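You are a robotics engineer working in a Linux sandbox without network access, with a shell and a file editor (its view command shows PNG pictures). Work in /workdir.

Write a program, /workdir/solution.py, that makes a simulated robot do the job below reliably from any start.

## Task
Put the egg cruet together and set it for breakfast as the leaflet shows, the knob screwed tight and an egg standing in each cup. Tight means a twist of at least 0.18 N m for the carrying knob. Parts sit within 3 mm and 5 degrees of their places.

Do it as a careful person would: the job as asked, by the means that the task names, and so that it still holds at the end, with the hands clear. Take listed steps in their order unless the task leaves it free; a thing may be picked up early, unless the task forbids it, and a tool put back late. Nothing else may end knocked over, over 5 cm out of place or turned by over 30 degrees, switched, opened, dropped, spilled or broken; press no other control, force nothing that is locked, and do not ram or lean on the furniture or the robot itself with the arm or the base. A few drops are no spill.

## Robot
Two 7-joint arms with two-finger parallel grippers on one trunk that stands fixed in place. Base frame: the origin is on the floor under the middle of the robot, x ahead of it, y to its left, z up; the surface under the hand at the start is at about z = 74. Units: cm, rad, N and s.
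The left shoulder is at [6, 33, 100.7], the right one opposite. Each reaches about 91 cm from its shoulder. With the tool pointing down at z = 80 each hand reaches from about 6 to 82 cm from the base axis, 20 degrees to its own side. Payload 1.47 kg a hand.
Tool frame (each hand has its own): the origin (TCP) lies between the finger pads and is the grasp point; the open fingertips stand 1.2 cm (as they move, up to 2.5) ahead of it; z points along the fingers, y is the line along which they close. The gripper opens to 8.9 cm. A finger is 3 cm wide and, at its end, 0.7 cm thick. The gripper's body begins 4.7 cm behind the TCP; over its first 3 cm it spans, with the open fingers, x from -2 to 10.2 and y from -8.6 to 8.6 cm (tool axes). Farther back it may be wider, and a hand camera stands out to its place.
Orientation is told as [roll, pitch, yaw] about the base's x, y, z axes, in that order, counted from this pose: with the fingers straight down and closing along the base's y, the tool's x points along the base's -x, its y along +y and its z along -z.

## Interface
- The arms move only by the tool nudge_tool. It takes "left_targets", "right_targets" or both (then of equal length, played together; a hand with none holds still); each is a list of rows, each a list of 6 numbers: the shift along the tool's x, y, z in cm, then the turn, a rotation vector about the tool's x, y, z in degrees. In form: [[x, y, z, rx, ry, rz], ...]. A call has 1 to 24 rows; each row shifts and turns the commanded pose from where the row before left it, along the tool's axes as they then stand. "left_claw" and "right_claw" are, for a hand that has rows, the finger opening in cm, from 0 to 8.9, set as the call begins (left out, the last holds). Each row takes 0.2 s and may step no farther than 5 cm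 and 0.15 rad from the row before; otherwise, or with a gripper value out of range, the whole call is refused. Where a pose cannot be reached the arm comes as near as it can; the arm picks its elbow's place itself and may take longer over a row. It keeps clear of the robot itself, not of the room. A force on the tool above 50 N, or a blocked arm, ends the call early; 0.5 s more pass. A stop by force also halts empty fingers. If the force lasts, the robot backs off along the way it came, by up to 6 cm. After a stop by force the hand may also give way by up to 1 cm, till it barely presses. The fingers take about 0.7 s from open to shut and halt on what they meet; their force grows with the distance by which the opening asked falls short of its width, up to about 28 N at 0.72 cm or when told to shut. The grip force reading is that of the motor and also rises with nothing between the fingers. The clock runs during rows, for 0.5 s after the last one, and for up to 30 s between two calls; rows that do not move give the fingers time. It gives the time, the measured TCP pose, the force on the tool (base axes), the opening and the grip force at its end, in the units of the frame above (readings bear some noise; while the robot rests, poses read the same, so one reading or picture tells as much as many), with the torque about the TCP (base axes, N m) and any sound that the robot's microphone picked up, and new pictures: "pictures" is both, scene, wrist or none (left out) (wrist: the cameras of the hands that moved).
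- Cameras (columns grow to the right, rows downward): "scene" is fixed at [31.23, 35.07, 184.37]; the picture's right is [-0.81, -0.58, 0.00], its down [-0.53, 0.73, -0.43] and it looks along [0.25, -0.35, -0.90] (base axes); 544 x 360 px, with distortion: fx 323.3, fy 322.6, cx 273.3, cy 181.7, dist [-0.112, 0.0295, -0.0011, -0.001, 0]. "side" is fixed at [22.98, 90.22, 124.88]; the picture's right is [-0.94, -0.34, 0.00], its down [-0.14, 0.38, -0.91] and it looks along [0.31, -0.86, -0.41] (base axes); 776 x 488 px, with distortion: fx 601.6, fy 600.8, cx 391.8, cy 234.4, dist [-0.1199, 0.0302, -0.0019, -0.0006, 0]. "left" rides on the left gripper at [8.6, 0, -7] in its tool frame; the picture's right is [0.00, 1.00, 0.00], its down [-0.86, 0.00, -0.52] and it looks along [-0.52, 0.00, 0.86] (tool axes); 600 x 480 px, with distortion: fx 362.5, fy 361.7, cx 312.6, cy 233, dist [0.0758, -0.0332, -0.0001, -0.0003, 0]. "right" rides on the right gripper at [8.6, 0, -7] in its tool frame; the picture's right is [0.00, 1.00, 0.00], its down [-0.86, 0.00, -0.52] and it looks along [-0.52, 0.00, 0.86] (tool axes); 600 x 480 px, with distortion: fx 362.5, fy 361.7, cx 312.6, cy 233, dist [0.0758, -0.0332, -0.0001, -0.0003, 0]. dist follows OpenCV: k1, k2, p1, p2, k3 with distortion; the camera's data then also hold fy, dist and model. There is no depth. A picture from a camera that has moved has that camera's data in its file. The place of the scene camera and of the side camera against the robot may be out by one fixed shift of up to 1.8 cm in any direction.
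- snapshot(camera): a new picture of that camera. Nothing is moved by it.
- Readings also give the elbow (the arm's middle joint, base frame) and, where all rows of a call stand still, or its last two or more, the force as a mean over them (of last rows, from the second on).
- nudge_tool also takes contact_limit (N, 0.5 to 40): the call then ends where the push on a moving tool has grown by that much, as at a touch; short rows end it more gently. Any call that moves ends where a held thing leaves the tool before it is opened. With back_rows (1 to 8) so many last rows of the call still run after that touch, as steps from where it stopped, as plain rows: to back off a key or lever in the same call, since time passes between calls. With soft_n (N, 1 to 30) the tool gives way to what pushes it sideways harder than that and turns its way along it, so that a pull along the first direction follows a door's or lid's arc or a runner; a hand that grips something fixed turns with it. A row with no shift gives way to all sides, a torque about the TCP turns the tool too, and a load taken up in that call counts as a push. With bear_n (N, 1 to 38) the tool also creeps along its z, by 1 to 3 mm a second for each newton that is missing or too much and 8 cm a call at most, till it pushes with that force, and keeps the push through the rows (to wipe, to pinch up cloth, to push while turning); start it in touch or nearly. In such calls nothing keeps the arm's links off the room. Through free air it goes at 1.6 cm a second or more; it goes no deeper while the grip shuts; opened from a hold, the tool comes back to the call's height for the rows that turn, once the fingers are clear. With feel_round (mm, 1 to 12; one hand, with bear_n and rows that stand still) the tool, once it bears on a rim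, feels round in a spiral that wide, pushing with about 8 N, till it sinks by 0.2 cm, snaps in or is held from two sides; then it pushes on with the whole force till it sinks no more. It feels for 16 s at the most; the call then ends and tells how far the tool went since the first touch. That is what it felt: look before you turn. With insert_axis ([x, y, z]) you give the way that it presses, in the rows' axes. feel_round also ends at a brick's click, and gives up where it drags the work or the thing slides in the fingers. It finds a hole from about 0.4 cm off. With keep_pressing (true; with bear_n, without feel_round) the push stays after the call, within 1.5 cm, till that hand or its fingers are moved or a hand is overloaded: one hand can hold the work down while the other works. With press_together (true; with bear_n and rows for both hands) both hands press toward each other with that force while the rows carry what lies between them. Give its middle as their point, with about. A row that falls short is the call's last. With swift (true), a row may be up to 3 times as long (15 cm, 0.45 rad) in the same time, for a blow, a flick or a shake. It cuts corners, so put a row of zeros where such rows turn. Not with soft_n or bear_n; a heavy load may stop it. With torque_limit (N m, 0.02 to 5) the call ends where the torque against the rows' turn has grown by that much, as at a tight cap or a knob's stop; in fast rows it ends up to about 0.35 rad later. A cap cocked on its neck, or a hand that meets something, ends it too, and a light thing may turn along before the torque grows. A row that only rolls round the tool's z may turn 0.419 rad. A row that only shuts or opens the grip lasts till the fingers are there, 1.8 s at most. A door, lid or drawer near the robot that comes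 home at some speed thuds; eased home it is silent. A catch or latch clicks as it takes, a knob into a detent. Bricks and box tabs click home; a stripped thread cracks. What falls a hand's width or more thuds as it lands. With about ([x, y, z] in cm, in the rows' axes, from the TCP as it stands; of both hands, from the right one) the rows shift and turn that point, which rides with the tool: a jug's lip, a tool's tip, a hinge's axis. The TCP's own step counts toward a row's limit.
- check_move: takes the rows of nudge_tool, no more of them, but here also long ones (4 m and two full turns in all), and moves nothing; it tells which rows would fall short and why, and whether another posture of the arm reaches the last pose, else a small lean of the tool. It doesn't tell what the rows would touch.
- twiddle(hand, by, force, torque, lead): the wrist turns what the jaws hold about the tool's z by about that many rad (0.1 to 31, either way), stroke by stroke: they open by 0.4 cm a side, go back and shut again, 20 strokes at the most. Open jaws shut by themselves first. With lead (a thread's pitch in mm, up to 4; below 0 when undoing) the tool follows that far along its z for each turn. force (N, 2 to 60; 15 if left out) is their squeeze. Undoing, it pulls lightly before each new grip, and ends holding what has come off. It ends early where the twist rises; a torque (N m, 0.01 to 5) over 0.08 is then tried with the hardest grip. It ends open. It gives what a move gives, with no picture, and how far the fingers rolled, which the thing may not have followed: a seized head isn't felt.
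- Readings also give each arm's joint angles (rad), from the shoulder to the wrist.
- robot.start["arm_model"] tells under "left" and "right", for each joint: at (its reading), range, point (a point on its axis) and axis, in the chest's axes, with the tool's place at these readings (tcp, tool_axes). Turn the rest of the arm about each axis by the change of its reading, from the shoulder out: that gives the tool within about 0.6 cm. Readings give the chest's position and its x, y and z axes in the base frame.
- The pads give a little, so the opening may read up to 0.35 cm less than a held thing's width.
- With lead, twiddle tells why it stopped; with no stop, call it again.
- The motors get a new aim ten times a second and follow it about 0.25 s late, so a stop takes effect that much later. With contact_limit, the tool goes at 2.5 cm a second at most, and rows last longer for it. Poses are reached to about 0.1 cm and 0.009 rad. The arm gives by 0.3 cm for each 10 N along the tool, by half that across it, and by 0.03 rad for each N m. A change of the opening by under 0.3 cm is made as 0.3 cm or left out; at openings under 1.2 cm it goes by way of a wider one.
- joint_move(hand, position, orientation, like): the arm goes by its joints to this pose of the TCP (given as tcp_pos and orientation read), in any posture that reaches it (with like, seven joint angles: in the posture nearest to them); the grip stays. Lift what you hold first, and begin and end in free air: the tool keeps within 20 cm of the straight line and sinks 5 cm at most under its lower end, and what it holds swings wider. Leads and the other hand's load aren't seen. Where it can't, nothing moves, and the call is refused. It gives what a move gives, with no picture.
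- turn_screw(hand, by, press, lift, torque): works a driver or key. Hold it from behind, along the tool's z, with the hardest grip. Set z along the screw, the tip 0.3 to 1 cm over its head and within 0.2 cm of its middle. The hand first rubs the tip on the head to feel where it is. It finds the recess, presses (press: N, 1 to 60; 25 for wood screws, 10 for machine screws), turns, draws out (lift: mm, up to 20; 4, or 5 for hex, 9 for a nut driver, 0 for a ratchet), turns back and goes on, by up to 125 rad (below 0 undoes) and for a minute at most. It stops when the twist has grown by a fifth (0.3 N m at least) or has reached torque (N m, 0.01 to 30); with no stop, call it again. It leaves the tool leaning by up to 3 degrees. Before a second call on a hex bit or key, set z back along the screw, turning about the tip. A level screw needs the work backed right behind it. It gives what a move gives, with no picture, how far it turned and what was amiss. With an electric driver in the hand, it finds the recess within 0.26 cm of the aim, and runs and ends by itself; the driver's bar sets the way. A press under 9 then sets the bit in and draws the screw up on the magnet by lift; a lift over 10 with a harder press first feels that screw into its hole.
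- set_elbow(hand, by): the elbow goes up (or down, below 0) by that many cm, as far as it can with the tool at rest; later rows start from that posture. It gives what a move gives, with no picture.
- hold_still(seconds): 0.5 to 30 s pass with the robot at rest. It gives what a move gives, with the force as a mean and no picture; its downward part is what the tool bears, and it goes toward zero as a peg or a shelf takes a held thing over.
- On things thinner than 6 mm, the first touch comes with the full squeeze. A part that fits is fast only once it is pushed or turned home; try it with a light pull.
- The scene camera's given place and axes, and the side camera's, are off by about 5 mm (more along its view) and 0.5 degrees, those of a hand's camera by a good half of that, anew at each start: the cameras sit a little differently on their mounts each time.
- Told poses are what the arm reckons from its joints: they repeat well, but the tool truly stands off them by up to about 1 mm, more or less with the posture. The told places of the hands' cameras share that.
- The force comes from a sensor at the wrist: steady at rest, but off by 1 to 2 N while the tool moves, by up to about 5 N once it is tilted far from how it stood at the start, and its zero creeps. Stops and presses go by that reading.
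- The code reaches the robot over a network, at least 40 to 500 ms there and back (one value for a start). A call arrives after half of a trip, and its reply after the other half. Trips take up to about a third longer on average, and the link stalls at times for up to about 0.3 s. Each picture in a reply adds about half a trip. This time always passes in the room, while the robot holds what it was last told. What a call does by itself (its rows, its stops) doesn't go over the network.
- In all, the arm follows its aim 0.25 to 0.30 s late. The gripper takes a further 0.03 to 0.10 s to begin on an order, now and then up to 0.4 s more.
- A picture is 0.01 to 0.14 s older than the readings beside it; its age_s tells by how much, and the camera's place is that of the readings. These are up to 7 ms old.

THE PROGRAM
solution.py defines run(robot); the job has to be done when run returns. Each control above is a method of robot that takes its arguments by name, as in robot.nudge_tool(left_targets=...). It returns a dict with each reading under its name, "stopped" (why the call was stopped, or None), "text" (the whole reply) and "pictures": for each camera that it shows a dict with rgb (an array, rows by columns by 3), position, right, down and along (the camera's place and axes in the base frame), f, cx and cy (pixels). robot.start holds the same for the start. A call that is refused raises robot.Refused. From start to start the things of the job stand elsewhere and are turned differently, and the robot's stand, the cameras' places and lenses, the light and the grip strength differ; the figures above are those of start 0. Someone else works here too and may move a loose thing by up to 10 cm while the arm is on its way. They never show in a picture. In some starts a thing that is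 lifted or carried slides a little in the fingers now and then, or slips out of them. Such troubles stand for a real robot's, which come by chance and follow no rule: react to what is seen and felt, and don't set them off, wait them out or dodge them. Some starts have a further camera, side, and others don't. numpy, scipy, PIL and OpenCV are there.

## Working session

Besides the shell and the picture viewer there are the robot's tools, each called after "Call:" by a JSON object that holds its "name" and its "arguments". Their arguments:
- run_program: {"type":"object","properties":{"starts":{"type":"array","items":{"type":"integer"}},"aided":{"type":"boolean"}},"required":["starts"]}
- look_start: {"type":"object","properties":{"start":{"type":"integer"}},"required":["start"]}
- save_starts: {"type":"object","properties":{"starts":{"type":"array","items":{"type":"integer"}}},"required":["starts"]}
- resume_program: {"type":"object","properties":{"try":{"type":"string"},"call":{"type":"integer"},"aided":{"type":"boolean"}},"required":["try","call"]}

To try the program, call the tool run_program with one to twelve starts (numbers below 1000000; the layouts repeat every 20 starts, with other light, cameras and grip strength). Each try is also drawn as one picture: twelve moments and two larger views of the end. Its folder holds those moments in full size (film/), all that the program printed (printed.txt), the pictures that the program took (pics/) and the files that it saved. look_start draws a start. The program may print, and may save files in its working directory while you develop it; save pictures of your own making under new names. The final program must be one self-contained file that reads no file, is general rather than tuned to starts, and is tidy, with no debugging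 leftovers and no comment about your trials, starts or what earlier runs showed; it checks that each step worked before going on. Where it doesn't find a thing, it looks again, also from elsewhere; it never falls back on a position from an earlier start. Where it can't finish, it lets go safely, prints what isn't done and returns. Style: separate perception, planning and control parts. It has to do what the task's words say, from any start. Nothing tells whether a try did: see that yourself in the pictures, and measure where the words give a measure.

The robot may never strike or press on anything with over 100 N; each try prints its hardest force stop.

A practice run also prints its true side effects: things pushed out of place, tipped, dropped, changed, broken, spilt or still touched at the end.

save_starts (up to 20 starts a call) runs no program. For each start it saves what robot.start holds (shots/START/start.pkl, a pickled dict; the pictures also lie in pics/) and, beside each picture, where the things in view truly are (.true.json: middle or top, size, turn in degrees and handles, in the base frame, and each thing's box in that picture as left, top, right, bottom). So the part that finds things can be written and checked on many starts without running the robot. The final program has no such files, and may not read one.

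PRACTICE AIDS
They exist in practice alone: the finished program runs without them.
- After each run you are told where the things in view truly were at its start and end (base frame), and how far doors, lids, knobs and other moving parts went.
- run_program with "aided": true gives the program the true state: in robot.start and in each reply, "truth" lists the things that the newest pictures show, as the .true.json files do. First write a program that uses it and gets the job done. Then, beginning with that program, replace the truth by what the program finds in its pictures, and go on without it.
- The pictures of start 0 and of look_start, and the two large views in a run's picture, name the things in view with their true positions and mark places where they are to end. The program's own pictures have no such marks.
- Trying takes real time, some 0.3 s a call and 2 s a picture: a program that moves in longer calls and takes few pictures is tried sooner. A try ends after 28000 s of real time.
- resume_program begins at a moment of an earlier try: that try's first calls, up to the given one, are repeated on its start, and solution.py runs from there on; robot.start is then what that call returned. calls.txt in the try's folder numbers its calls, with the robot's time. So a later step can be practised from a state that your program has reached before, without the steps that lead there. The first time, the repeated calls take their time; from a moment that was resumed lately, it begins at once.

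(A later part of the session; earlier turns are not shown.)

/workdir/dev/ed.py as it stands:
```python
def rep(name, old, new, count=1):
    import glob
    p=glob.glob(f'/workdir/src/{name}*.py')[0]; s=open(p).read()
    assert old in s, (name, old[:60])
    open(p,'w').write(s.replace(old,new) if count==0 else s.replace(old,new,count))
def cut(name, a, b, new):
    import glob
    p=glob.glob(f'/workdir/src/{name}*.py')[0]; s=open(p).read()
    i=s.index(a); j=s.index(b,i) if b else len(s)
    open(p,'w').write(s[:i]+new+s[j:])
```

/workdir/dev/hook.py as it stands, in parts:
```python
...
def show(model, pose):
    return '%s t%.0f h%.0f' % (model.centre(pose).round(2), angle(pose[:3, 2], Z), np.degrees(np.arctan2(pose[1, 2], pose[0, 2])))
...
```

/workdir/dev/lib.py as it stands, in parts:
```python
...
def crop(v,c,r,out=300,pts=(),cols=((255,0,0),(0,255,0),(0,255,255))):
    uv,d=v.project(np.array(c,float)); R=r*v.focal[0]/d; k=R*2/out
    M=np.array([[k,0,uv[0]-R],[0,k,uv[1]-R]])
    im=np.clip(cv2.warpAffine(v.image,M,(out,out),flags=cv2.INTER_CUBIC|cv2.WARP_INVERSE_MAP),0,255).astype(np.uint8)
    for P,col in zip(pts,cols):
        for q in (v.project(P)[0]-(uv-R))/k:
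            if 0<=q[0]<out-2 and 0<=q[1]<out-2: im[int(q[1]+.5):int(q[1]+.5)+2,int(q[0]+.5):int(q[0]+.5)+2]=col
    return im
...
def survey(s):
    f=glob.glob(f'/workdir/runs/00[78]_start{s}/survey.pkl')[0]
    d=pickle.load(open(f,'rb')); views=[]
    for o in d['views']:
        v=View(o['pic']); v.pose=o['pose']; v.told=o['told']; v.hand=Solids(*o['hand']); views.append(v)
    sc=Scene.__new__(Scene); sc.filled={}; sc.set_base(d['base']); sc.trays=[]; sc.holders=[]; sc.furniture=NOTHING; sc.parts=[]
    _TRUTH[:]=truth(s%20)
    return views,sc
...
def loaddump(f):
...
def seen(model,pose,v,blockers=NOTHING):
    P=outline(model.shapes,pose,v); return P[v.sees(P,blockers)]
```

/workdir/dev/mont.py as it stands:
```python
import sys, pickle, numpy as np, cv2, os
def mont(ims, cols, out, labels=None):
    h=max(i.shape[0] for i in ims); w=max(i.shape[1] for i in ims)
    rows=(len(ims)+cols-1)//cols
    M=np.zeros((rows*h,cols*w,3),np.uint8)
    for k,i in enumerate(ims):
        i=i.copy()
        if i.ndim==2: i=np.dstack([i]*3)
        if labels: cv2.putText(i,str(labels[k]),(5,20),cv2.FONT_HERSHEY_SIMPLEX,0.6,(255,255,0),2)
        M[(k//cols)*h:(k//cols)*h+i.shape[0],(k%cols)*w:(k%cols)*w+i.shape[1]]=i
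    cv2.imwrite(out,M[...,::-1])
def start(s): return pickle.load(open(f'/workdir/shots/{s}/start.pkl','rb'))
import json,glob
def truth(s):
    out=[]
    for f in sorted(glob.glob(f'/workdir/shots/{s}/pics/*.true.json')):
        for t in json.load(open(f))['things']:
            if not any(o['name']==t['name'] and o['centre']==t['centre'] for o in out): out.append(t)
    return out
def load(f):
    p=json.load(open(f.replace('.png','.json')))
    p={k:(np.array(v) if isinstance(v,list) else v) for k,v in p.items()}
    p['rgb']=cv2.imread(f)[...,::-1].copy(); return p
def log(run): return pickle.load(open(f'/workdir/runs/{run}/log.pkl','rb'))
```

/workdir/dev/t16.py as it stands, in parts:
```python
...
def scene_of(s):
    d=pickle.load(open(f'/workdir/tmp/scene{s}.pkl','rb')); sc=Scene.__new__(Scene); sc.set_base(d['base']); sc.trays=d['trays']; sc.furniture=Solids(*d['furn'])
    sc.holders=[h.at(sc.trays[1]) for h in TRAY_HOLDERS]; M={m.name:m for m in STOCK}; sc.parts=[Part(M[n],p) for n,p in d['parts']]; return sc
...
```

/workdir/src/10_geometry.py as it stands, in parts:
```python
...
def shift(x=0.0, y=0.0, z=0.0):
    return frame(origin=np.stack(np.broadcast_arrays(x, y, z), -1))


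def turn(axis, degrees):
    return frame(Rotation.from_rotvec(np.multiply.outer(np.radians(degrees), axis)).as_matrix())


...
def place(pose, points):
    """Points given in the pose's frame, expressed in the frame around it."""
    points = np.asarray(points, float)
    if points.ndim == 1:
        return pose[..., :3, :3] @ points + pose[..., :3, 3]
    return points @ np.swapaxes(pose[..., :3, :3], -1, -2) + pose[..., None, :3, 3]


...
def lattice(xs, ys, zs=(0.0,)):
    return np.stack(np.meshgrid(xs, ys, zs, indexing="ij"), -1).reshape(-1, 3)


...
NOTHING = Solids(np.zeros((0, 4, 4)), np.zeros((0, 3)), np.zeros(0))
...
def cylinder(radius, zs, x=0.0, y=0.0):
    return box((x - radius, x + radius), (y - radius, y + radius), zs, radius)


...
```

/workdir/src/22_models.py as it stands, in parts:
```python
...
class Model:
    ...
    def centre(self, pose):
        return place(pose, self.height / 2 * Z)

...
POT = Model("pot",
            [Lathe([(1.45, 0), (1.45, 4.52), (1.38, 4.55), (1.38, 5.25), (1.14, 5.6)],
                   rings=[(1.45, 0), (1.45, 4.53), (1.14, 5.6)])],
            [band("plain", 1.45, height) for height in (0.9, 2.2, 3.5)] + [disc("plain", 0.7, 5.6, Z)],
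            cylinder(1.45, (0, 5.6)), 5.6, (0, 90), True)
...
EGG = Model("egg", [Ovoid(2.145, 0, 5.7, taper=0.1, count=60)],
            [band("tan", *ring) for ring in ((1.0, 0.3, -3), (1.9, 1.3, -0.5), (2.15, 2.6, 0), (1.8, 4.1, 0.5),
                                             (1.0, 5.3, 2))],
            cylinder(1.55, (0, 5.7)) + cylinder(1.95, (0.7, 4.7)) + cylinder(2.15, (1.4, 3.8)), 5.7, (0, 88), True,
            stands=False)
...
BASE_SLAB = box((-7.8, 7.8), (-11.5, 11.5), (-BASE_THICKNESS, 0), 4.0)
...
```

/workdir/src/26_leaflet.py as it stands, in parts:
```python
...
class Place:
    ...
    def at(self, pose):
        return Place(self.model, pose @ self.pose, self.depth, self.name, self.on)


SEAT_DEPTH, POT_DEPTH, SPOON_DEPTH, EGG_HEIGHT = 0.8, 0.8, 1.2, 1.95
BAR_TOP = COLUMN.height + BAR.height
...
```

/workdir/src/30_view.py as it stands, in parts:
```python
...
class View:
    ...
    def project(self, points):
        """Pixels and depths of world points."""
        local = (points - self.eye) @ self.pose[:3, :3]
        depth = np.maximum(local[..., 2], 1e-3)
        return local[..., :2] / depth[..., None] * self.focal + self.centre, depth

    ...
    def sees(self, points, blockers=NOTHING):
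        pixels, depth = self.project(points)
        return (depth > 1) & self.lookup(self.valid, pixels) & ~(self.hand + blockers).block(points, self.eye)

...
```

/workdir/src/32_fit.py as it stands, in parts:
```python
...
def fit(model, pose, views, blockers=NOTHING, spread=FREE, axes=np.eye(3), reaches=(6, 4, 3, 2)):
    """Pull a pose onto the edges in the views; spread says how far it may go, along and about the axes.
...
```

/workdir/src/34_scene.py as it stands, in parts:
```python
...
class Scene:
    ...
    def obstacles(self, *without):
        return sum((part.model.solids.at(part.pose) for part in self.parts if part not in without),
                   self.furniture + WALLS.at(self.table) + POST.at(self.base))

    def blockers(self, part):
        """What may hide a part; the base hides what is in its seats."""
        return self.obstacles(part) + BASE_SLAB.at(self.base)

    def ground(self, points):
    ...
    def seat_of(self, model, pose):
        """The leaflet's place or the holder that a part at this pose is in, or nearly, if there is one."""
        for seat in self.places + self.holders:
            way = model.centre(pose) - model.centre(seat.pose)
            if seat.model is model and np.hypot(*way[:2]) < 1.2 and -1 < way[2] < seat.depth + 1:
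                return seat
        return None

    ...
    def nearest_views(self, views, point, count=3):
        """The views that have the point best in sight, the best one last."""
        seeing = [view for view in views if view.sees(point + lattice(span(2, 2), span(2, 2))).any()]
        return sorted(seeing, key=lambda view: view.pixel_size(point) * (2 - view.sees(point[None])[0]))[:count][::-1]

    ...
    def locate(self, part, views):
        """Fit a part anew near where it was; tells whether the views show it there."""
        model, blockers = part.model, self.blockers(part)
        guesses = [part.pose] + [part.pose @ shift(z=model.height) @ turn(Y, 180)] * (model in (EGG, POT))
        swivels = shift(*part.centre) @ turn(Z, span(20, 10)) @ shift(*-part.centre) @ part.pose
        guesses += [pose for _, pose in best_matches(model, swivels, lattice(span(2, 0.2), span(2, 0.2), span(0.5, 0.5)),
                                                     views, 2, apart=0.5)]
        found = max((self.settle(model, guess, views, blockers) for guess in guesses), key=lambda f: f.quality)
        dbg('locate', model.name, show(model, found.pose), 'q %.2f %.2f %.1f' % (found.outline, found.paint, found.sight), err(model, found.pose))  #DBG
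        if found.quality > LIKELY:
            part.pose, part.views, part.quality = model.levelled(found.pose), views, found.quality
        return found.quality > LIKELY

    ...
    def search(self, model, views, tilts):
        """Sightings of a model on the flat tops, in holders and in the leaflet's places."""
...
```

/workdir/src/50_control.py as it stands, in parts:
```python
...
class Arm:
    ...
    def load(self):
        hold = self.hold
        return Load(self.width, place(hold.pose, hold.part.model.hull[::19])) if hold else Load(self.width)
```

```bash
cd /workdir; for s in 0 2; do n=$(grep -n "plan spoon 1" runs/017_start$s/log.txt | head -1 | cut -d: -f1); tail -n +$((n-2)) runs/017_start$s/log.txt | grep -E "locate spoon|ready|held|aim|follow|drift spoon|lowered|felt|plan" | sed -e 's/truth tilt/tt/; s/  */ /g; s/\[ /[/g; s/ \]/]/g' | cut -c1-175 | head -${N:-36}; echo; done
```

```text
[718 1522 130] locate spoon [74.54 -28.15 80.6] t1 h155 q 0.74 0.99 1.6 ERR [0.14 -0.15 -0.1] tt 0
[718 1522 130] plan spoon 1 ['R:0.2+1.7+0.9(t1>0)']
[723 1532 130] ready [-0.01 0.03 -0.] q 0.66 0.98 0.8 opening 3.10
[726 1538 130] held 0.43 [-0.39 -0.01 0.03] [-0.2 -0.38 0.13] q 0.77 0.78 0.2 ERR [0.07 -0.45 -0.1] tt 1
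[730 1544 130] follow spoon [-0.01 -0.03 -0.02 0.03 0.05 -0.02] [0.39 -0.18 -0.06] q 0.72 0.52 still 0.70 was 0.80 
[730 1544 130] aim ERR [0.02 -0.5 -0.13] tt 1
[730 1544 130] drift spoon bar [-0.06 0.02 -0.] q 0.87 0.52
[732 1546 130] follow spoon [0.01 -0.03 -0.02 0.03 0.05 -0.02] [0.36 -0.08 -0.05] q 0.73 0.52 still 0.71 was 0.80 
[732 1546 130] aim ERR [0.03 -0.51 -0.14] tt 1
[732 1546 130] drift spoon bar [-0.07 0.04 -0.] q 0.87 0.51
[734 1551 130] lowered [-0.02 -0.02 6.95] [0.6 -0.6 0.7] 0.43
[736 1561 131] >> nudge_tool stopped in row 2 (right hand): it sank and bears again, or is held from two sides | the right tool went since the first touch: [-0.3, -0.36, -5.92
[736 1561 131] felt [-0.25 -0.38 1.03] [0. -0.4 0.8]
[737 1562 131] lowered [-0.18 -0.38 1.03] [0.7 -0.1 0.5] 0.43
[739 1566 131] lowered [-0.18 -0.37 0.27] [0.5 -0.1 1.3] 0.43
[751 1583 131] locate spoon [63.27 -0.9 80.66] t3 h-174 q 0.66 0.74 1.5 ERR [-0.03 -0.2 -0.04] tt 2
[751 1583 131] drift spoon bar [-0.02 -0.02 -0.] q 0.78 1.66
[758 1594 132] locate spoon [74.49 -23.67 80.67] t1 h-167 q 0.74 0.98 1.6 ERR [0.09 -0.17 -0.03] tt 0
[758 1594 132] plan spoon 2 ['R:0.2+1.2+3.4(t15>15)']
[763 1604 132] ready [0.03 0.07 0.] q 0.60 0.99 0.8 opening 3.10
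[766 1609 132] held 0.43 [0.14 -0.06 -0.08] [0.42 0.07 -0.] q 0.63 0.68 0.5 ERR [0.12 -0.24 -0.03] tt 2
[771 1618 133] follow spoon [-1.07 0. 0.28 0.88 0.05 -0.07] [0.23 -9.74 -0.05] q 0.64 0.78 still 0.59 was 0.64 
[771 1618 133] aim ERR [0.04 -0.28 -0.11] tt 1
[771 1618 133] drift spoon bar [0.02 -0.05 -0.] q 0.79 0.25
[774 1628 133] lowered [-0.04 -0.17 0.34] [0.6 -0.8 1.3] 0.48
[786 1647 133] locate spoon [63.46 5.64 80.7] t3 h114 q 0.68 0.79 1.5 ERR [0.06 -0.26 -0.] tt 3
[786 1647 133] drift spoon bar [-0.02 -0.02 -0.] q 0.72 1.63
[793 1660 134] locate spoon [74.49 -19.19 80.66] t1 h-164 q 0.72 0.97 1.6 ERR [0.09 -0.19 -0.04] tt 0
[793 1660 134] plan spoon 3 ['R:0.2+1.3+2.3(t15>15)']
[798 1669 134] ready [0.01 0.02 0.] q 0.60 0.97 0.8 opening 3.10
[801 1675 134] held 0.43 [-0.15 -0. 0.12] [0.08 -0.11 0.11] q 0.68 0.68 0.4 ERR [0.15 -0.13 -0.04] tt 2
[806 1683 135] follow spoon [0.38 -0.03 -0.24 -0.54 -0. 0.05] [0.17 4.74 0.] q 0.67 0.55 still 0.70 was 0.61 
[806 1683 135] aim ERR [0.1 -0.15 -0.04] tt 1
[806 1683 135] drift spoon bar [0.02 -0.04 -0.] q 0.86 0.54
[809 1693 135] lowered [-0.02 0.09 0.34] [0.8 -0.6 1.2] 0.43
[817 1705 135] locate spoon [63.48 -3.37 80.65] t3 h104 q 0.69 0.86 1.5 ERR [0.08 -0.27 -0.05] tt 2

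[572 1183 85] locate spoon [68.93 -20.7 80.76] t2 h145 q 0.67 1.00 1.6 ERR [0.03 -0.2 0.06] tt 0
[572 1183 85] plan spoon 1 ['R:0.2+0.2+0.4(t2>0)']
[576 1191 85] ready [0.06 -0.12 0.] q 0.55 0.99 0.8 opening 3.10
[579 1196 85] held 0.44 [0.27 -0.01 0.02] [-0.23 0.02 0.26] q 0.59 1.00 0.5 ERR [0.06 -0.09 0.05] tt 2
[582 1203 85] follow spoon [-0.19 0.02 -0.01 0.12 0.02 -0.01] [-0.01 -1.53 0.12] q 0.61 0.71 still 0.58 was 0.65 
[582 1203 85] aim ERR [-0.04 -0.13 0.06] tt 1
[582 1203 85] drift spoon bar [-0.01 -0. -0.] q 0.82 0.49
[585 1213 85] lowered [0.04 -0.03 0.36] [-0.7 0.1 0.4] 0.44
[595 1227 86] locate spoon [58.59 -5.82 80.8] t1 h-142 q 0.63 0.90 1.2 ERR [-0.01 -0.12 0.1] tt 0
[595 1227 86] drift spoon bar [-0.04 -0.03 -0.01] q 0.70 1.67
[601 1237 87] locate spoon [68.93 -25.14 80.77] t1 h-162 q 0.74 1.00 1.6 ERR [0.03 -0.14 0.07] tt 0
[601 1237 87] plan spoon 2 ['R:0.2+0.2+0.3(t1>0)']
[603 1240 87] ready [0.04 -0.02 0.] q 0.59 1.00 0.8 opening 3.10
[606 1246 87] held 0.44 [-0.26 -0.03 -0.02] [-0.12 0.03 0.02] q 0.79 0.90 0.3 ERR [-0.01 -0.39 0.07] tt 1
[611 1255 88] follow spoon [0.21 0.07 -0. -0.07 -0.02 0.] [-0.44 1.36 -0.01] q 0.79 0.43 still 0.62 was 0.80 
[611 1255 88] aim ERR [-0. -0.35 0.] tt 1
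[611 1255 88] drift spoon bar [-0.01 -0. -0.] q 0.78 0.55
[613 1259 88] lowered [0.03 -0.05 6.89] [-0.7 0.3 -0.1] 0.44
[615 1266 88] lowered [-0.02 -0.09 0.36] [-0.7 -0.2 0.6] 0.44
[625 1282 88] locate spoon [58.46 0.62 80.77] t2 h158 q 0.64 0.75 1.5 ERR [-0.04 -0.18 0.07] tt 0
[625 1282 88] drift spoon bar [-0.04 -0.03 -0.] q 0.70 1.65
[630 1291 89] locate spoon [68.91 -29.66 80.76] t1 h170 q 0.68 1.00 1.6 ERR [0.01 -0.16 0.06] tt 0
[630 1291 89] plan spoon 3 ['R:0.2+0.2+0.6(t1>0)']
[633 1296 89] ready [0.05 -0.03 0.] q 0.59 1.00 0.8 opening 3.10
[636 1302 89] held 0.44 [0.15 -0.05 -0.] [0.02 -0.17 0.23] q 0.78 1.00 0.4 ERR [0.07 -0.03 0.06] tt 1
[639 1307 89] follow spoon [0.19 0.08 -0.01 -0.07 -0.03 -0.] [-0.51 1.27 0.12] q 0.76 0.63 still 0.68 was 0.70 
[639 1307 89] aim ERR [-0.03 -0.03 0.07] tt 1
[639 1307 89] drift spoon bar [-0.03 -0.06 -0.] q 0.87 0.36
[642 1317 89] lowered [0.01 0.08 0.37] [-0.6 0.3 0.4] 0.44
[644 1335 89] felt [-0.33 -0.11 0.33] [-0.3 2.1 5.1]
[653 1349 90] locate spoon [58.32 -8.48 80.75] t5 h-170 q 0.64 0.90 1.6 ERR [0.02 -0.18 0.05] tt 3
[653 1349 90] drift spoon bar [-0.08 -0.05 -0.01] q 0.69 1.59
[658 1356 90] locate spoon [68.89 -34.15 80.74] t1 h164 q 0.71 1.00 1.6 ERR [-0.01 -0.15 0.04] tt 0
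[658 1356 90] plan spoon 4 ['R:0.2+0.2+0.9(t1>0)']
[660 1360 90] ready [0.06 -0.03 0.] q 0.55 0.85 0.8 opening 3.10
[663 1365 91] held 0.44 [-0.28 0. -0.02] [0.42 0.22 -0.02] q 0.60 0.69 0.2 ERR [-0.06 0.15 0.04] tt 1
```

```bash
cd /workdir; cat > dev/t22.py <<'E'
import re,glob,sys,numpy as np
for d in sorted(glob.glob('/workdir/runs/%s*'%sys.argv[1])):
    last=None
    for l in open(d+'/log.txt'):
        e=re.search(r'ERR \[(.*?)\]',l); e=e and np.array(e[1].split(),float)
        v=lambda: np.array(re.search(r'\] \w+ [\d. ]*\[(.*?)\]',l)[1].split(),float)
        if '] locate' in l: last=(l.split()[4],e)
        elif '] ready' in l: rd=v()
        elif '] held' in l: hd=(v(),e,l.split(' q ')[1].split()[2])
        elif '] aim' in l and hd is not None:
            print('%-7s ready %.2f  held x %5.2f sight %s  dERR held %.2f aim %.2f'%(last[0],np.hypot(*rd[:2]),hd[0][0],hd[2],np.linalg.norm((hd[1]-last[1])[:2]),np.linalg.norm((e-last[1])[:2]))); hd=None
E
python dev/t22.py 017
```

```text
column  ready 0.20  held x  0.01 sight 0.9  dERR held 0.26 aim 0.18
spoon   ready 0.05  held x -0.01 sight 0.8  dERR held 0.08 aim 0.08Traceback (most recent call last):
  File "/workdir/dev/t22.py", line 11, in <module>
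    print('%-7s ready %.2f  held x %5.2f sight %s  dERR held %.2f aim %.2f'%(last[0],np.hypot(*rd[:2]),hd[0][0],hd[2],np.linalg.norm((hd[1]-last[1])[:2]),np.linalg.norm((e-last[1])[:2]))); hd=None
                                                                                                                                      ~~~~~^~~~~~~~
TypeError: unsupported operand type(s) for -: 'NoneType' and 'NoneType'
```

```bash
cd /workdir; sed -i 's/elif .\] aim. in l and hd is not None:/elif "] aim" in l and hd is not None and e is not None and last[1] is not None and hd[1] is not None:/' dev/t22.py; python dev/t22.py 017
```

```text
column  ready 0.20  held x  0.01 sight 0.9  dERR held 0.26 aim 0.18
spoon   ready 0.05  held x -0.01 sight 0.8  dERR held 0.08 aim 0.08
cup     ready 0.06  held x -0.04 sight 1.0  dERR held 0.10 aim 0.17
cup     ready 0.11  held x -0.10 sight 1.0  dERR held 0.16 aim 0.16
cup     ready 0.03  held x -0.06 sight 1.0  dERR held 0.12 aim 0.15
cup     ready 0.10  held x -0.13 sight 1.0  dERR held 0.13 aim 0.14
egg     ready 0.08  held x  0.04 sight 0.9  dERR held 0.10 aim 0.10
egg     ready 0.01  held x  0.06 sight 0.8  dERR held 0.02 aim 0.03
egg     ready 0.06  held x -0.01 sight 0.5  dERR held 0.09 aim 0.24
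egg     ready 0.02  held x -0.07 sight 0.9  dERR held 0.04 aim 0.02
egg     ready 0.02  held x  0.05 sight 0.8  dERR held 0.10 aim 0.07
egg     ready 0.04  held x  0.05 sight 0.8  dERR held 0.04 aim 0.12
pot     ready 0.08  held x -0.02 sight 0.6  dERR held 0.09 aim 0.23
pot     ready 0.21  held x  0.02 sight 0.6  dERR held 0.20 aim 0.02
pot     ready 0.05  held x -0.04 sight 0.6  dERR held 0.11 aim 0.21
spoon   ready 0.03  held x -0.39 sight 0.2  dERR held 0.31 aim 0.37
spoon   ready 0.08  held x  0.14 sight 0.5  dERR held 0.08 aim 0.12
spoon   ready 0.02  held x -0.15 sight 0.4  dERR held 0.08 aim 0.04
spoon   ready 0.14  held x -0.15 sight 0.3  dERR held 0.06 aim 0.09
column  ready 0.09  held x -0.00 sight 0.8  dERR held 0.07 aim 0.04
spoon   ready 0.07  held x -0.01 sight 0.8  dERR held 0.01 aim 0.09
cup     ready 0.04  held x  0.02 sight 1.0  dERR held 0.06 aim 0.05
cup     ready 0.06  held x -0.07 sight 1.0  dERR held 0.08 aim 0.08
cup     ready 0.05  held x -0.09 sight 1.0  dERR held 0.15 aim 0.09
cup     ready 0.02  held x -0.08 sight 1.0  dERR held 0.11 aim 0.03
egg     ready 0.04  held x -0.01 sight 0.8  dERR held 0.06 aim 0.13
egg     ready 0.05  held x -0.02 sight 0.9  dERR held 0.06 aim 0.04
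egg     ready 0.04  held x -0.05 sight 0.9  dERR held 0.02 aim 0.04
egg     ready 0.03  held x -0.01 sight 0.8  dERR held 0.11 aim 0.08
pot     ready 0.06  held x -0.05 sight 0.7  dERR held 0.04 aim 0.28
pot     ready 0.10  held x  0.01 sight 0.7  dERR held 0.15 aim 0.14
pot     ready 0.23  held x -0.14 sight 0.6  dERR held 0.36 aim 0.28
spoon   ready 0.13  held x  0.27 sight 0.5  dERR held 0.11 aim 0.10
spoon   ready 0.04  held x -0.26 sight 0.3  dERR held 0.25 aim 0.21
spoon   ready 0.06  held x  0.15 sight 0.4  dERR held 0.14 aim 0.14
spoon   ready 0.07  held x -0.28 sight 0.2  dERR held 0.30 aim 0.37
spoon   ready 0.08  held x -0.24 sight 0.3  dERR held 0.27 aim 0.23
spoon   ready 0.06  held x  0.20 sight 0.3  dERR held 0.15 aim 0.12
spoon   ready 0.04  held x -0.22 sight 0.3  dERR held 0.32 aim 0.33
```

```bash
cd /workdir; cat src/20_shapes.py; for d in runs/01[3-7]*; do grep -E "locate egg \[.* (79|80)\.[0-9]+ *\]" $d/log.txt | sed -e "s|^|$(basename $d) |" -e 's/truth tilt/tt/; s/  */ /g' | cut -c1-150; done
```

```text
# ======================================================================================
# Models: what the things look like and the room they take
# ======================================================================================
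# A shape tells, for eyes given in its own frame, the edges that a camera sees there:
# points, tangents and which of them show.


class Lathe:
    """A turned shape: a profile of (radius, height) points and the rings that show on it."""

    def __init__(self, profile, rings=(), step=0.3):
        self.profile = np.array(profile, float)
        samples, normals = [], []
        for start, end in zip(self.profile, self.profile[1:]):
            count = max(1, int(round(np.linalg.norm(end - start) / step)))
            samples += [start + (end - start) * (k + 0.5) / count for k in range(count)]
            normals += [unit([end[1] - start[1], start[0] - end[0]])] * count
        self.samples, self.normals = np.array(samples), np.array(normals)
        circles = [rounded_outline(radius, radius, radius, step) for radius, _ in rings]
        self.ring_points = np.concatenate([np.zeros((0, 3))] + [c[0] + r[1] * Z for c, r in zip(circles, rings)])
        self.ring_tangents = np.cross(Z, np.concatenate([np.zeros((0, 3))] + [c[1] for c in circles]))

    def radius(self, heights):
        return np.interp(heights, self.profile[:, 1], self.profile[:, 0], left=0, right=0)

    def edges(self, eyes):
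        (radius, height), (outward, upward) = np.tile(self.samples.T, 2), np.tile(self.normals.T, 2)
        cosine = (radius - upward * (eyes[:, 2:] - height) / np.maximum(outward, 1e-3)) \
            / np.maximum(np.hypot(eyes[:, :1], eyes[:, 1:2]), 1e-3)
        bearing = np.arctan2(eyes[:, 1:2], eyes[:, :1]) \
            + np.repeat([1, -1], len(self.samples)) * np.arccos(np.clip(cosine, -1, 1))
        radial = np.stack([np.cos(bearing), np.sin(bearing), 0 * bearing], -1)
        points = radial * radius[:, None] + np.outer(height, Z)
        tangents = unit(np.cross(radial * outward[:, None] + np.outer(upward, Z), eyes[:, None] - points))
        repeat = (len(eyes), 1, 1)
        points = np.concatenate([points, np.tile(self.ring_points, repeat)], 1)
        tangents = np.concatenate([tangents, np.tile(self.ring_tangents, repeat)], 1)
        exists = np.concatenate([np.abs(cosine) < 1, np.ones((len(eyes), len(self.ring_points)), bool)], 1)
        return points, tangents, exists & ~self.hides(points, eyes)

    def hides(self, points, eyes):
        steps = np.array([0.1, 0.25, 0.5, 0.8, 1.2, 1.7, 2.3, 3.0, 3.8, 4.7])
        probes = points + steps[:, None, None, None] * unit(eyes[:, None] - points)
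        return (np.hypot(probes[..., 0], probes[..., 1]) < self.radius(probes[..., 2]) - 0.02).any(0)


class Ovoid:
    """A smooth egg shape on the z axis; taper narrows its top, flatness squashes it along x."""

    def __init__(self, radius, bottom, top, taper=0.0, flatness=1.0, count=48):
        latitude = np.linspace(-np.pi / 2, np.pi / 2, 91)
        self.centre = Z * (bottom + top) / 2
        self.radii = radius * np.cos(latitude) * (1 - taper * np.sin(latitude))
        self.heights = (top - bottom) / 2 * np.sin(latitude)
        self.slopes = np.arctan2(-np.gradient(self.radii), np.gradient(self.heights))
        self.scale = np.array([flatness, 1, 1])
        self.bearings = np.linspace(0, 2 * np.pi, count, endpoint=False)[:, None]

    def edges(self, eyes):
        eyes = ((eyes - self.centre) / self.scale)[:, None]
        ahead = unit(eyes)
        across = unit(np.cross(ahead, Z) + 1e-6 * X)
        sideways = np.cos(self.bearings) * across + np.sin(self.bearings) * np.cross(ahead, across)
        normals = sideways
        for _ in range(3):
            slopes = np.arcsin(np.clip(normals[..., 2:], -1, 1))
            points = unit(normals * [1, 1, 0]) * np.interp(slopes, self.slopes, self.radii) \
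                + Z * np.interp(slopes, self.slopes, self.heights)
            lean = (sideways * points).sum(-1) / (ahead * (eyes - points)).sum(-1)
            normals = unit(sideways + lean[..., None] * ahead)
        tangents = unit(np.cross(normals, eyes - points) * self.scale)
        return points * self.scale + self.centre, tangents, np.ones(points.shape[:2], bool)


class Slab:
    """A flat piece between two heights. Outlines are (x, y, half_x, half_y, rounding)."""

    def __init__(self, bottom, top, outlines=(), holes=(), step=0.3):
        pieces = []
        for outline, is_hole in [(o, False) for o in outlines] + [(h, True) for h in holes]:
            points, normals = rounded_outline(*outline[2:], step)
            for height, face in ((top, Z), (bottom, -Z)):
                faces = np.tile(face, (len(points), 1))
                pieces.append((points + [*outline[:2], height], np.cross(Z, normals),
                               faces, faces if is_hole else normals))
        self.points, self.tangents, self.faces, self.walls = map(np.concatenate, zip(*pieces))

    def edges(self, eyes):
        sight = eyes[:, None] - self.points
        shows = ((sight * self.faces).sum(-1) > 0) | ((sight * self.walls).sum(-1) > 0)
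        repeat = (len(eyes), 1, 1)
        return np.tile(self.points, repeat), np.tile(self.tangents, repeat), shows


014_start0 [422 906 55] locate egg [67.86 -1.17 80.31] t19 h156 q 0.62 0.93 1.4 ERR [-0.04 -0.07 0.61] tt 9
014_start0 [451 958 56] locate egg [68.16 -1.28 79.76] t0 h-28 q 0.89 0.93 1.1 ERR [ 0.06 -0.18 0.06] tt 2
017_start0 [432 960 64] locate egg [68.06 -1.21 79.75] t2 h-9 q 0.88 0.94 1.2 ERR [ 0.06 -0.21 0.05] tt 1
017_start0 [459 1023 78] locate egg [68.21 5.73 79.71] t12 h113 q 0.76 0.97 1.3 ERR [ 0.11 -0.37 0.01] tt 0
017_start0 [484 1070 79] locate egg [68.12 5.85 79.76] t3 h-35 q 0.84 0.97 1.2 ERR [ 0.02 -0.25 0.06] tt 3
017_start0 [577 1255 107] locate egg [58.76 -1.24 79.73] t1 h40 q 0.91 0.99 1.3 ERR [ 0.06 -0.24 0.03] tt 0
017_start0 [636 1374 120] locate egg [58.83 5.81 79.72] t1 h-176 q 0.81 0.96 1.2 ERR [ 0.03 -0.29 0.02] tt 0
017_start2 [401 866 59] locate egg [63.22 -6.31 79.86] t2 h-170 q 0.84 0.95 1.2 ERR [ 0.02 -0.21 0.16] tt 1
017_start2 [425 917 65] locate egg [63.29 0.87 79.85] t1 h-114 q 0.83 1.00 1.2 ERR [ 0.09 -0.23 0.15] tt 0
017_start2 [448 962 70] locate egg [53.7 -6.22 79.8 ] t1 h-66 q 0.85 0.97 1.2 ERR [ 0. -0.22 0.1 ] tt 0
017_start2 [472 1009 73] locate egg [53.72 1.02 79.86] t2 h-155 q 0.81 0.97 1.2 ERR [ 0.02 -0.18 0.16] tt 0grep: runs/016_start0/log.txt: No such file or directory
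```

```bash
cd /workdir/dev; cat > t23.py <<'E'
exec(open('/workdir/dev/lib.py').read())
ims=[]
for f in ['017_start0/d459','014_start0/d422']:
    views,sc,part,d=loaddump('/workdir/runs/%s_inspect.pkl'%f)
    sc.parts.append(part)
    seat=sc.seat_of(EGG,part.pose); bl=sc.blockers(part)
    a=fit(EGG,seat.pose,views,bl,reaches=(8,6,4,3,2)); 
    print(f,show(EGG,part.pose),'from upright',show(EGG,a.pose),a.outline)
    sc.locate(part,views)
    for v in views:
        ims.append(crop(v,part.centre,4,330,[seen(EGG,a.pose,v,bl),seen(EGG,part.pose,v,bl)]))
cv2.imwrite('/workdir/tmp/a.png',np.hstack(ims)[...,::-1])
E
python t23.py
```

```text
017_start0/d459 [68.13  5.94 79.7 ] t0 h-148 from upright [68.21  5.74 79.71] t11 h111 0.7651292843933859
locate egg [68.21  5.73 79.71] t12 h113 q 0.76 0.97 1.3 ERR [ 0.11 -0.37  0.01] truth tilt 0
014_start0/d422 [68.13 -1.31 80.85] t0 h-137 from upright [67.97 -1.33 79.78] t8 h-141 0.9209251482248179
locate egg [67.86 -1.17 80.31] t19 h156 q 0.62 0.93 1.4 ERR [-0.04 -0.07  0.61] truth tilt 9
```

View /workdir/tmp/a.png

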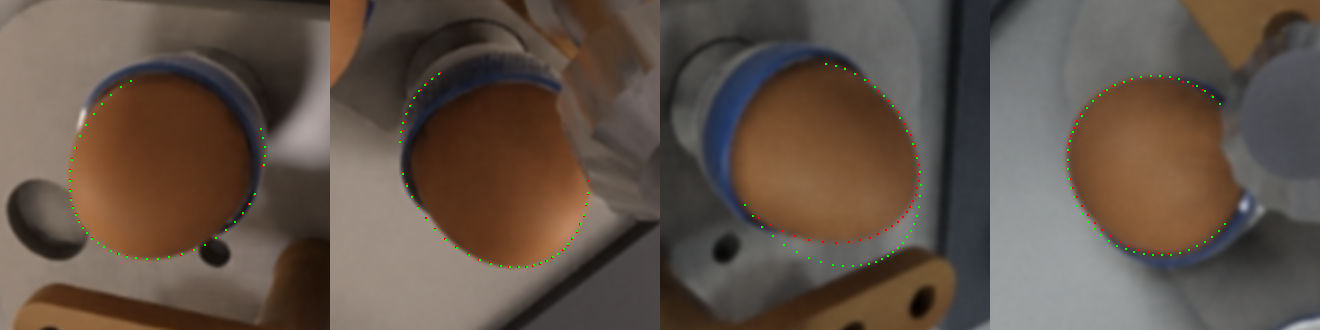

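```bash
cd /workdir/dev; cat > e30.py <<'E'
from ed import *
rep('26','0.8, 0.8, 1.2, 1.95','0.8, 0.8, 0.8, 1.95')
rep('34','''        """What may hide a part; the base hides what is in its seats."""
        return self.obstacles(part) + BASE_SLAB.at(self.base)
''','''        """What may hide a part; the base hides what is in its seats, and a cup the lower half of its egg."""
        seat = part and part.model is EGG and self.seat_of(EGG, part.pose)
        below_rim = cylinder(3.6, (0, seat.depth + 0.15)).at(seat.pose) if seat and seat.name else NOTHING
        return self.obstacles(part) + BASE_SLAB.at(self.base) + below_rim
''')
rep('34','''        model, blockers = part.model, self.blockers(part)
        guesses = [part.pose] + [part.pose @ shift(z=model.height) @ turn(Y, 180)] * (model in (EGG, POT))
''','''        model, blockers, seat = part.model, self.blockers(part), self.seat_of(part.model, part.pose)
        guesses = [part.pose] + [part.pose @ shift(z=model.height) @ turn(Y, 180)] * (model in (EGG, POT))
        guesses += [seat.pose] if seat else []
''')
E
python e30.py; cat > t23.py <<'E'
exec(open('/workdir/dev/lib.py').read())
for f in sorted(glob.glob('/workdir/runs/01[47]*/d*_inspect.pkl')):
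    d=pickle.load(open(f,'rb'))
    if d['part'][0]!='egg' or d['part'][1][2,3]<76: continue
    views,sc,part,d=loaddump(f)
    sc.parts.append(part)
    seat=sc.seat_of(EGG,part.pose)
    if seat and seat.name: sc.locate(part,views)
E
python t23.py; cat t16.py
```

```text
locate egg [67.97 -1.33 79.78] t8 h-141 q 0.92 1.00 1.2 ERR [ 0.07 -0.23  0.08] truth tilt 9
locate egg [68.16 -1.28 79.76] t0 h-19 q 0.88 0.98 1.1 ERR [ 0.06 -0.18  0.06] truth tilt 2
locate egg [68.05 -1.2  79.75] t3 h-12 q 0.89 0.97 1.1 ERR [ 0.05 -0.2   0.05] truth tilt 1
locate egg [68.14  5.86 79.71] t3 h93 q 0.85 0.91 1.1 ERR [ 0.04 -0.24  0.01] truth tilt 0
locate egg [68.1   5.85 79.76] t4 h-22 q 0.86 0.95 1.2 ERR [ 0.   -0.25  0.06] truth tilt 3
locate egg [58.76 -1.24 79.73] t2 h40 q 0.90 0.98 1.2 ERR [ 0.06 -0.24  0.03] truth tilt 0
locate egg [58.83  5.82 79.72] t1 h-170 q 0.81 0.97 1.1 ERR [ 0.03 -0.28  0.02] truth tilt 0
locate egg [63.22 -6.3  79.86] t1 h-155 q 0.84 0.95 1.2 ERR [ 0.02 -0.2   0.16] truth tilt 1
locate egg [63.3   0.87 79.85] t1 h-155 q 0.84 1.00 1.2 ERR [ 0.1  -0.23  0.15] truth tilt 0
locate egg [53.71 -6.22 79.8 ] t2 h-70 q 0.86 0.96 1.2 ERR [ 0.01 -0.22  0.1 ] truth tilt 0
locate egg [53.72  1.03 79.86] t2 h-151 q 0.80 0.97 1.1 ERR [ 0.02 -0.17  0.16] truth tilt 0
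exec(open('/workdir/dev/lib.py').read())
import sys,time
VERBOSE=False
def scene_of(s):
    d=pickle.load(open(f'/workdir/tmp/scene{s}.pkl','rb')); sc=Scene.__new__(Scene); sc.set_base(d['base']); sc.trays=d['trays']; sc.furniture=Solids(*d['furn'])
    sc.holders=[h.at(sc.trays[1]) for h in TRAY_HOLDERS]; M={m.name:m for m in STOCK}; sc.parts=[Part(M[n],p) for n,p in d['parts']]; return sc
if __name__=='__main__':
  for s in map(int,sys.argv[1:]):
    sc=scene_of(s); st=start(s%20); bodies=[Kinematics(st,h) for h in ('left','right')]; placed=set(); t0=time.time(); out=[]; n=0
    for goal in sc.places:
        c=[p for p in sc.parts if p.model is goal.model and p not in placed]
        if not c: out.append(goal.name+' MISSING'); continue
        res=[]
        for p in c:
            seat=sc.seat_of(p.model,p.pose)
            plan=Planner(sc,bodies,p).plan(Place(p.model,p.pose,seat.depth if seat else 0),goal)
            if plan: res.append((sum(t.cost for t in plan),p,plan))
            if plan and res[-1][0]<8: break
        if not res: out.append(goal.name+' NOPLAN '+show(c[0].model,c[0].pose)); p=c[0]
        else:
            cost,p,plan=min(res,key=lambda r:r[0]); n+=len(plan)
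            if max(max(t.pick.cost,t.put.cost) for t in plan)>3.9 or len(plan)>2: out.append(goal.name+' '+' '.join(map(desc,plan)))
        p.pose=goal.pose; placed.add(p)
    print('==',s,sc.base[:2,3].round(0),'n',n,'%.0fs'%(time.time()-t0),' | '.join(out),flush=True)
```

```bash
cd /workdir/dev; cat > t24.py <<'E'
exec(open('/workdir/dev/lib.py').read())
VERBOSE=False
from t16 import scene_of
ims=[]
import t16
for s,name,k in [(23,'spoon bar',0),(30,'spoon bar',0),(24,'pot',0),(36,'pot',0),(37,'pot',0),(39,'pot',0)]:
    views,_=survey(s); sc=t16.scene_of(s)
    c=[p for p in sc.parts if p.model.name==name]
    p=max(c,key=lambda p:p.centre[0])
    print(s,name,show(p.model,p.pose),'base',sc.base[:2,3])
    v=_.nearest_views(views,p.centre,2)
    ims.append(np.vstack([crop(w,p.centre,11,260) for w in v]))
cv2.imwrite('/workdir/tmp/a.png',np.hstack(ims)[...,::-1])
E
python t24.py; cat ../tmp/plan_a.txt | cut -c1-330
```

```text
23 spoon bar [78.5  43.74 74.53] t0 h87 base [63.37   2.369]
30 spoon bar [72.36 48.48 75.08] t37 h3 base [58.337 12.369]
24 pot [ 81.79 -31.25  75.23] t88 h-1 base [63.198  2.453]
36 pot [ 81.1  -29.17  75.32] t89 h-2 base [63.31   2.362]
37 pot [ 81.92 -18.51  76.01] t61 h2 base [63.461  7.469]
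39 pot [ 81.87 -30.53  75.36] t89 h-2 base [63.342  2.391]
== 20 [64.  2.] n 19 49s 
== 21 [63.  3.] n 19 24s knob L:0.9+4.5+3.0(t20>75)@t0 L:0.0+0.0+0.0(t0>0) | cup 1 L:0.9+0.0+5.0(t0>0)
== 22 [58. -2.] n 19 24s 
== 23 [63.  2.] n 18 41s spoon bar NOPLAN [78.5  43.74 74.53] t0 h87 | cup 1 L:0.9+0.0+5.6(t0>0) | pepper pot R:0.9+11.0+0.6(t0>0)
== 24 [63.  2.] n 19 20s knob L:0.5+0.2+0.5(t16>20)@t85 R:0.9+1.0+0.3(t55>30)@t0 L:0.0+0.0+0.0(t0>0) | cup 1 L:0.9+0.0+4.8(t0>0) | pepper pot NOPLAN [ 81.79 -31.25  75.23] t88 h-1
== 25 [58. -2.] n 19 15s knob L:2.5+1.2+0.3(t30>5)@t85 L:0.5+1.3+0.7(t40>45)@t0 L:0.0+0.0+0.0(t0>0)
== 26 [63.  7.] n 18 28s spoon 2 R:0.2+4.9+7.2(t16>15)
== 27 [59.  7.] n 19 36s pepper pot R:0.9+4.2+0.6(t0>0)
== 28 [58. -2.] n 19 42s 
== 29 [58. -2.] n 19 28s 
== 30 [58. 12.] n 18 17s spoon bar NOPLAN [72.36 48.48 75.08] t37 h3
== 31 [59.  7.] n 20 30s pepper pot R:0.9+5.0+0.4(t21>15)@t90 R:0.9+1.1+1.0(t45>45)
== 32 [63.  2.] n 19 24s cup 1 L:0.9+0.0+5.8(t0>0)
== 33 [59. -2.] n 20 26s knob L:0.0+0.0+0.0(t1>5)@t85 L:0.0+0.2+2.2(t10>75)@t0 R:0.0+0.0+0.0(t0>0)
== 34 [58.  3.] n 19 43s 
== 35 [58. -3.] n 21 89s knob L:0.5+2.3+0.2(t5>20)@t85 R:0.5+1.2+0.8(t40>45)@t0 L:0.0+0.0+0.0(t0>0)
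== 36 [63.  2.] n 19 28s spoon bar L:0.0+5.1+1.1(t0>0) | cup 1 L:0.9+0.0+5.5(t0>0) | pepper pot NOPLAN [ 81.1  -29.17  75.32] t89 h-2
== 37 [63.  7.] n 18 18s salt pot R:0.4+5.8+0.0(t23>0)@t90 L:0.9+1.1+0.9(t45>45) | pepper pot NOPLAN [ 81.92 -18.51  76.01] t61 h2 | spoon 2 R:0.2+1.4+7.0(t16>15)
== 38 [58. -2.] n 18 12s 
== 39 [63.  2.] n 19 27s cup 1 L:0.9+0.0+5.4(t0>0)
```

View /workdir/tmp/a.png

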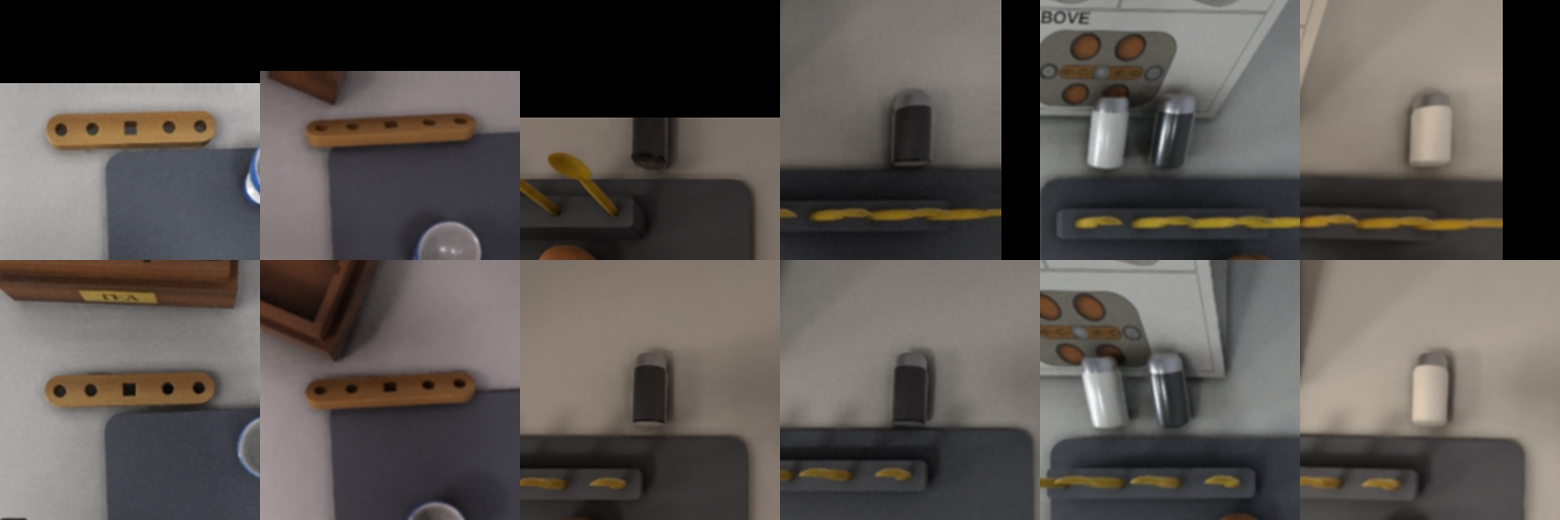

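```bash
cd /workdir; ls tmp/*.png | head -40; ls runs/00[78]_start37/ | head; ls -d runs/* | head -60 | tr '\n' ' '
```

```text
tmp/a.png
tmp/a20.png
tmp/a30.png
tmp/b.png
tmp/m.png
tmp/m2.png
tmp/m_left_0.png
tmp/m_left_1.png
tmp/m_left_2.png
tmp/m_left_3.png
tmp/m_right_0.png
tmp/m_right_1.png
tmp/m_right_2.png
tmp/m_right_3.png
tmp/m_scene_0.png
tmp/m_scene_1.png
tmp/m_scene_2.png
tmp/m_scene_3.png
tmp/m_side_0.png
tmp/m_side_1.png
tmp/m_side_2.png
tmp/m_side_3.png
tmp/m_side_4.png
tmp/s0.png
tmp/s1.png
tmp/s2.png
calls.txt
film
film.png
log.txt
pics
printed.txt
solution.py
survey.pkl
runs/002_start0 runs/003_start2 runs/004_start0 runs/004_start10 runs/004_start11 runs/004_start2 runs/005_start2 runs/006_start10 runs/006_start6 runs/007_start20 runs/007_start21 runs/007_start22 runs/007_start23 runs/007_start24 runs/007_start25 runs/007_start26 runs/007_start27 runs/007_start28 runs/007_start29 runs/008_start30 runs/008_start31 runs/008_start32 runs/008_start33 runs/008_start34 runs/008_start35 runs/008_start36 runs/008_start37 runs/008_start38 runs/008_start39 runs/009_start0 runs/010_start0 runs/011_start0 runs/012_start0 runs/013_start0 runs/014_start0 runs/015_start0 runs/016_start0 runs/017_start0 runs/017_start2 
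```

```bash
cd /workdir/dev; cat > t25.py <<'E'
exec(open('/workdir/dev/lib.py').read())
VERBOSE=False
import t16
views,_=survey(22); sc=t16.scene_of(22)
k=[i for i,h in enumerate(sc.furniture.halves) if abs(h[0]-14.85)<0.01][0]
P=sc.furniture.poses[k]@shift(-14.85,0,4)
best=sorted(views,key=lambda v:-v.sees(place(P,lattice(np.linspace(1,29,6),np.linspace(-20,20,8)))).mean())[:2]
ims=[]
for v in best:
    W,U=np.meshgrid(np.arange(29.7,0,-0.055),np.arange(21,-21,-0.055),indexing='ij')
    Q=place(P,np.stack([W,U,0*U],-1).reshape(-1,3)).reshape(W.shape+(3,))
    ims.append(np.clip(1.3*cv2.remap(v.image,v.project(Q)[0].astype(np.float32),None,cv2.INTER_CUBIC),0,255).astype(np.uint8))
cv2.imwrite('/workdir/tmp/a.png',np.hstack(ims)[...,::-1])
E
python t25.py
```

```text
(no output)
```

View /workdir/tmp/a.png

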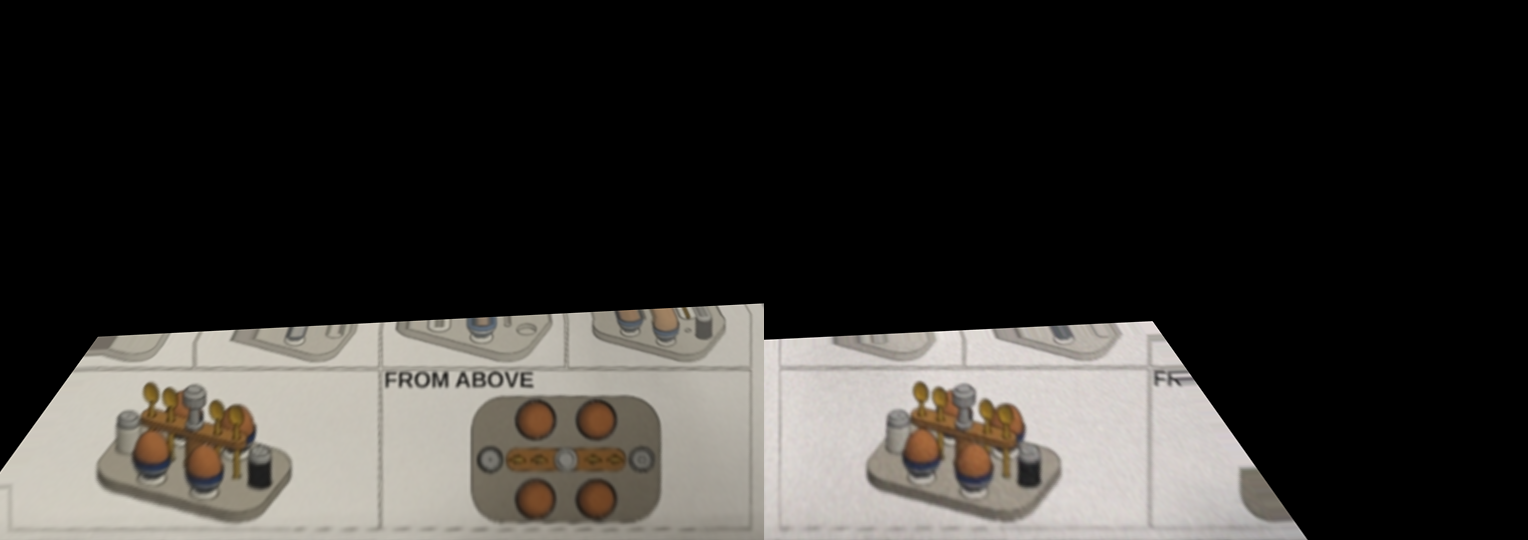

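```bash
cd /workdir/dev; cat > t25.py <<'E'
exec(open('/workdir/dev/lib.py').read())
import json
from PIL import Image
VERBOSE=False
import t16
res=[]
for r,s in (('002_start0',20),('003_start2',22),('004_start0',20),('004_start2',22),('001_start0',20)):
    sc=t16.scene_of(s)
    k=[i for i,h in enumerate(sc.furniture.halves) if abs(h[0]-14.85)<0.01][0]
    P=sc.furniture.poses[k]@shift(-14.85,0,4)
    pts=place(P,lattice(np.linspace(10,29,6),np.linspace(-20,20,8)))
    for f in glob.glob(f'/workdir/runs/{r}/pics/*[tt].json'):
        d=json.load(open(f))
        if 'position' not in d: continue
        A=np.column_stack([d['right'],d['down'],d['along']]); l=(pts-d['position'])@A; uv=l[:,:2]/l[:,2:]*d.get('f',d.get('fx'))+[d['cx'],d['cy']]
        ok=((uv>0)&(uv<[600,480])).all(1)&(l[:,2]>0)
        res.append((ok.mean()/l[:,2].mean()**0.5,f))
print(sorted(res)[::-1][:3])
E
python t25.py
```

```text
[(np.float64(0.07012287756545092), '/workdir/runs/004_start2/pics/000_left.json'), (np.float64(0.05150418691540415), '/workdir/runs/004_start2/pics/000_right.json'), (np.float64(0.032637183560421903), '/workdir/runs/004_start0/pics/052_right.json')]/workdir/dev/t25.py:17: RuntimeWarning: invalid value encountered in scalar power
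  res.append((ok.mean()/l[:,2].mean()**0.5,f))
```

```bash
cd /workdir; python - <<'E'
from PIL import Image
import glob
ims=[Image.open(f'shots/{s}/pics/000_{c}.png').convert('RGB') for s,c in ((2,'left'),(5,'left'),(9,'left'))]
W=Image.new('RGB',(1800,480))
for i,m in enumerate(ims): W.paste(m,(600*i,0))
W.save('tmp/a.png')
E
ls runs/00[1-3]* -d; ls runs/002_start0/pics | wc -l
```

```text
runs/002_start0
runs/003_start2
32
```

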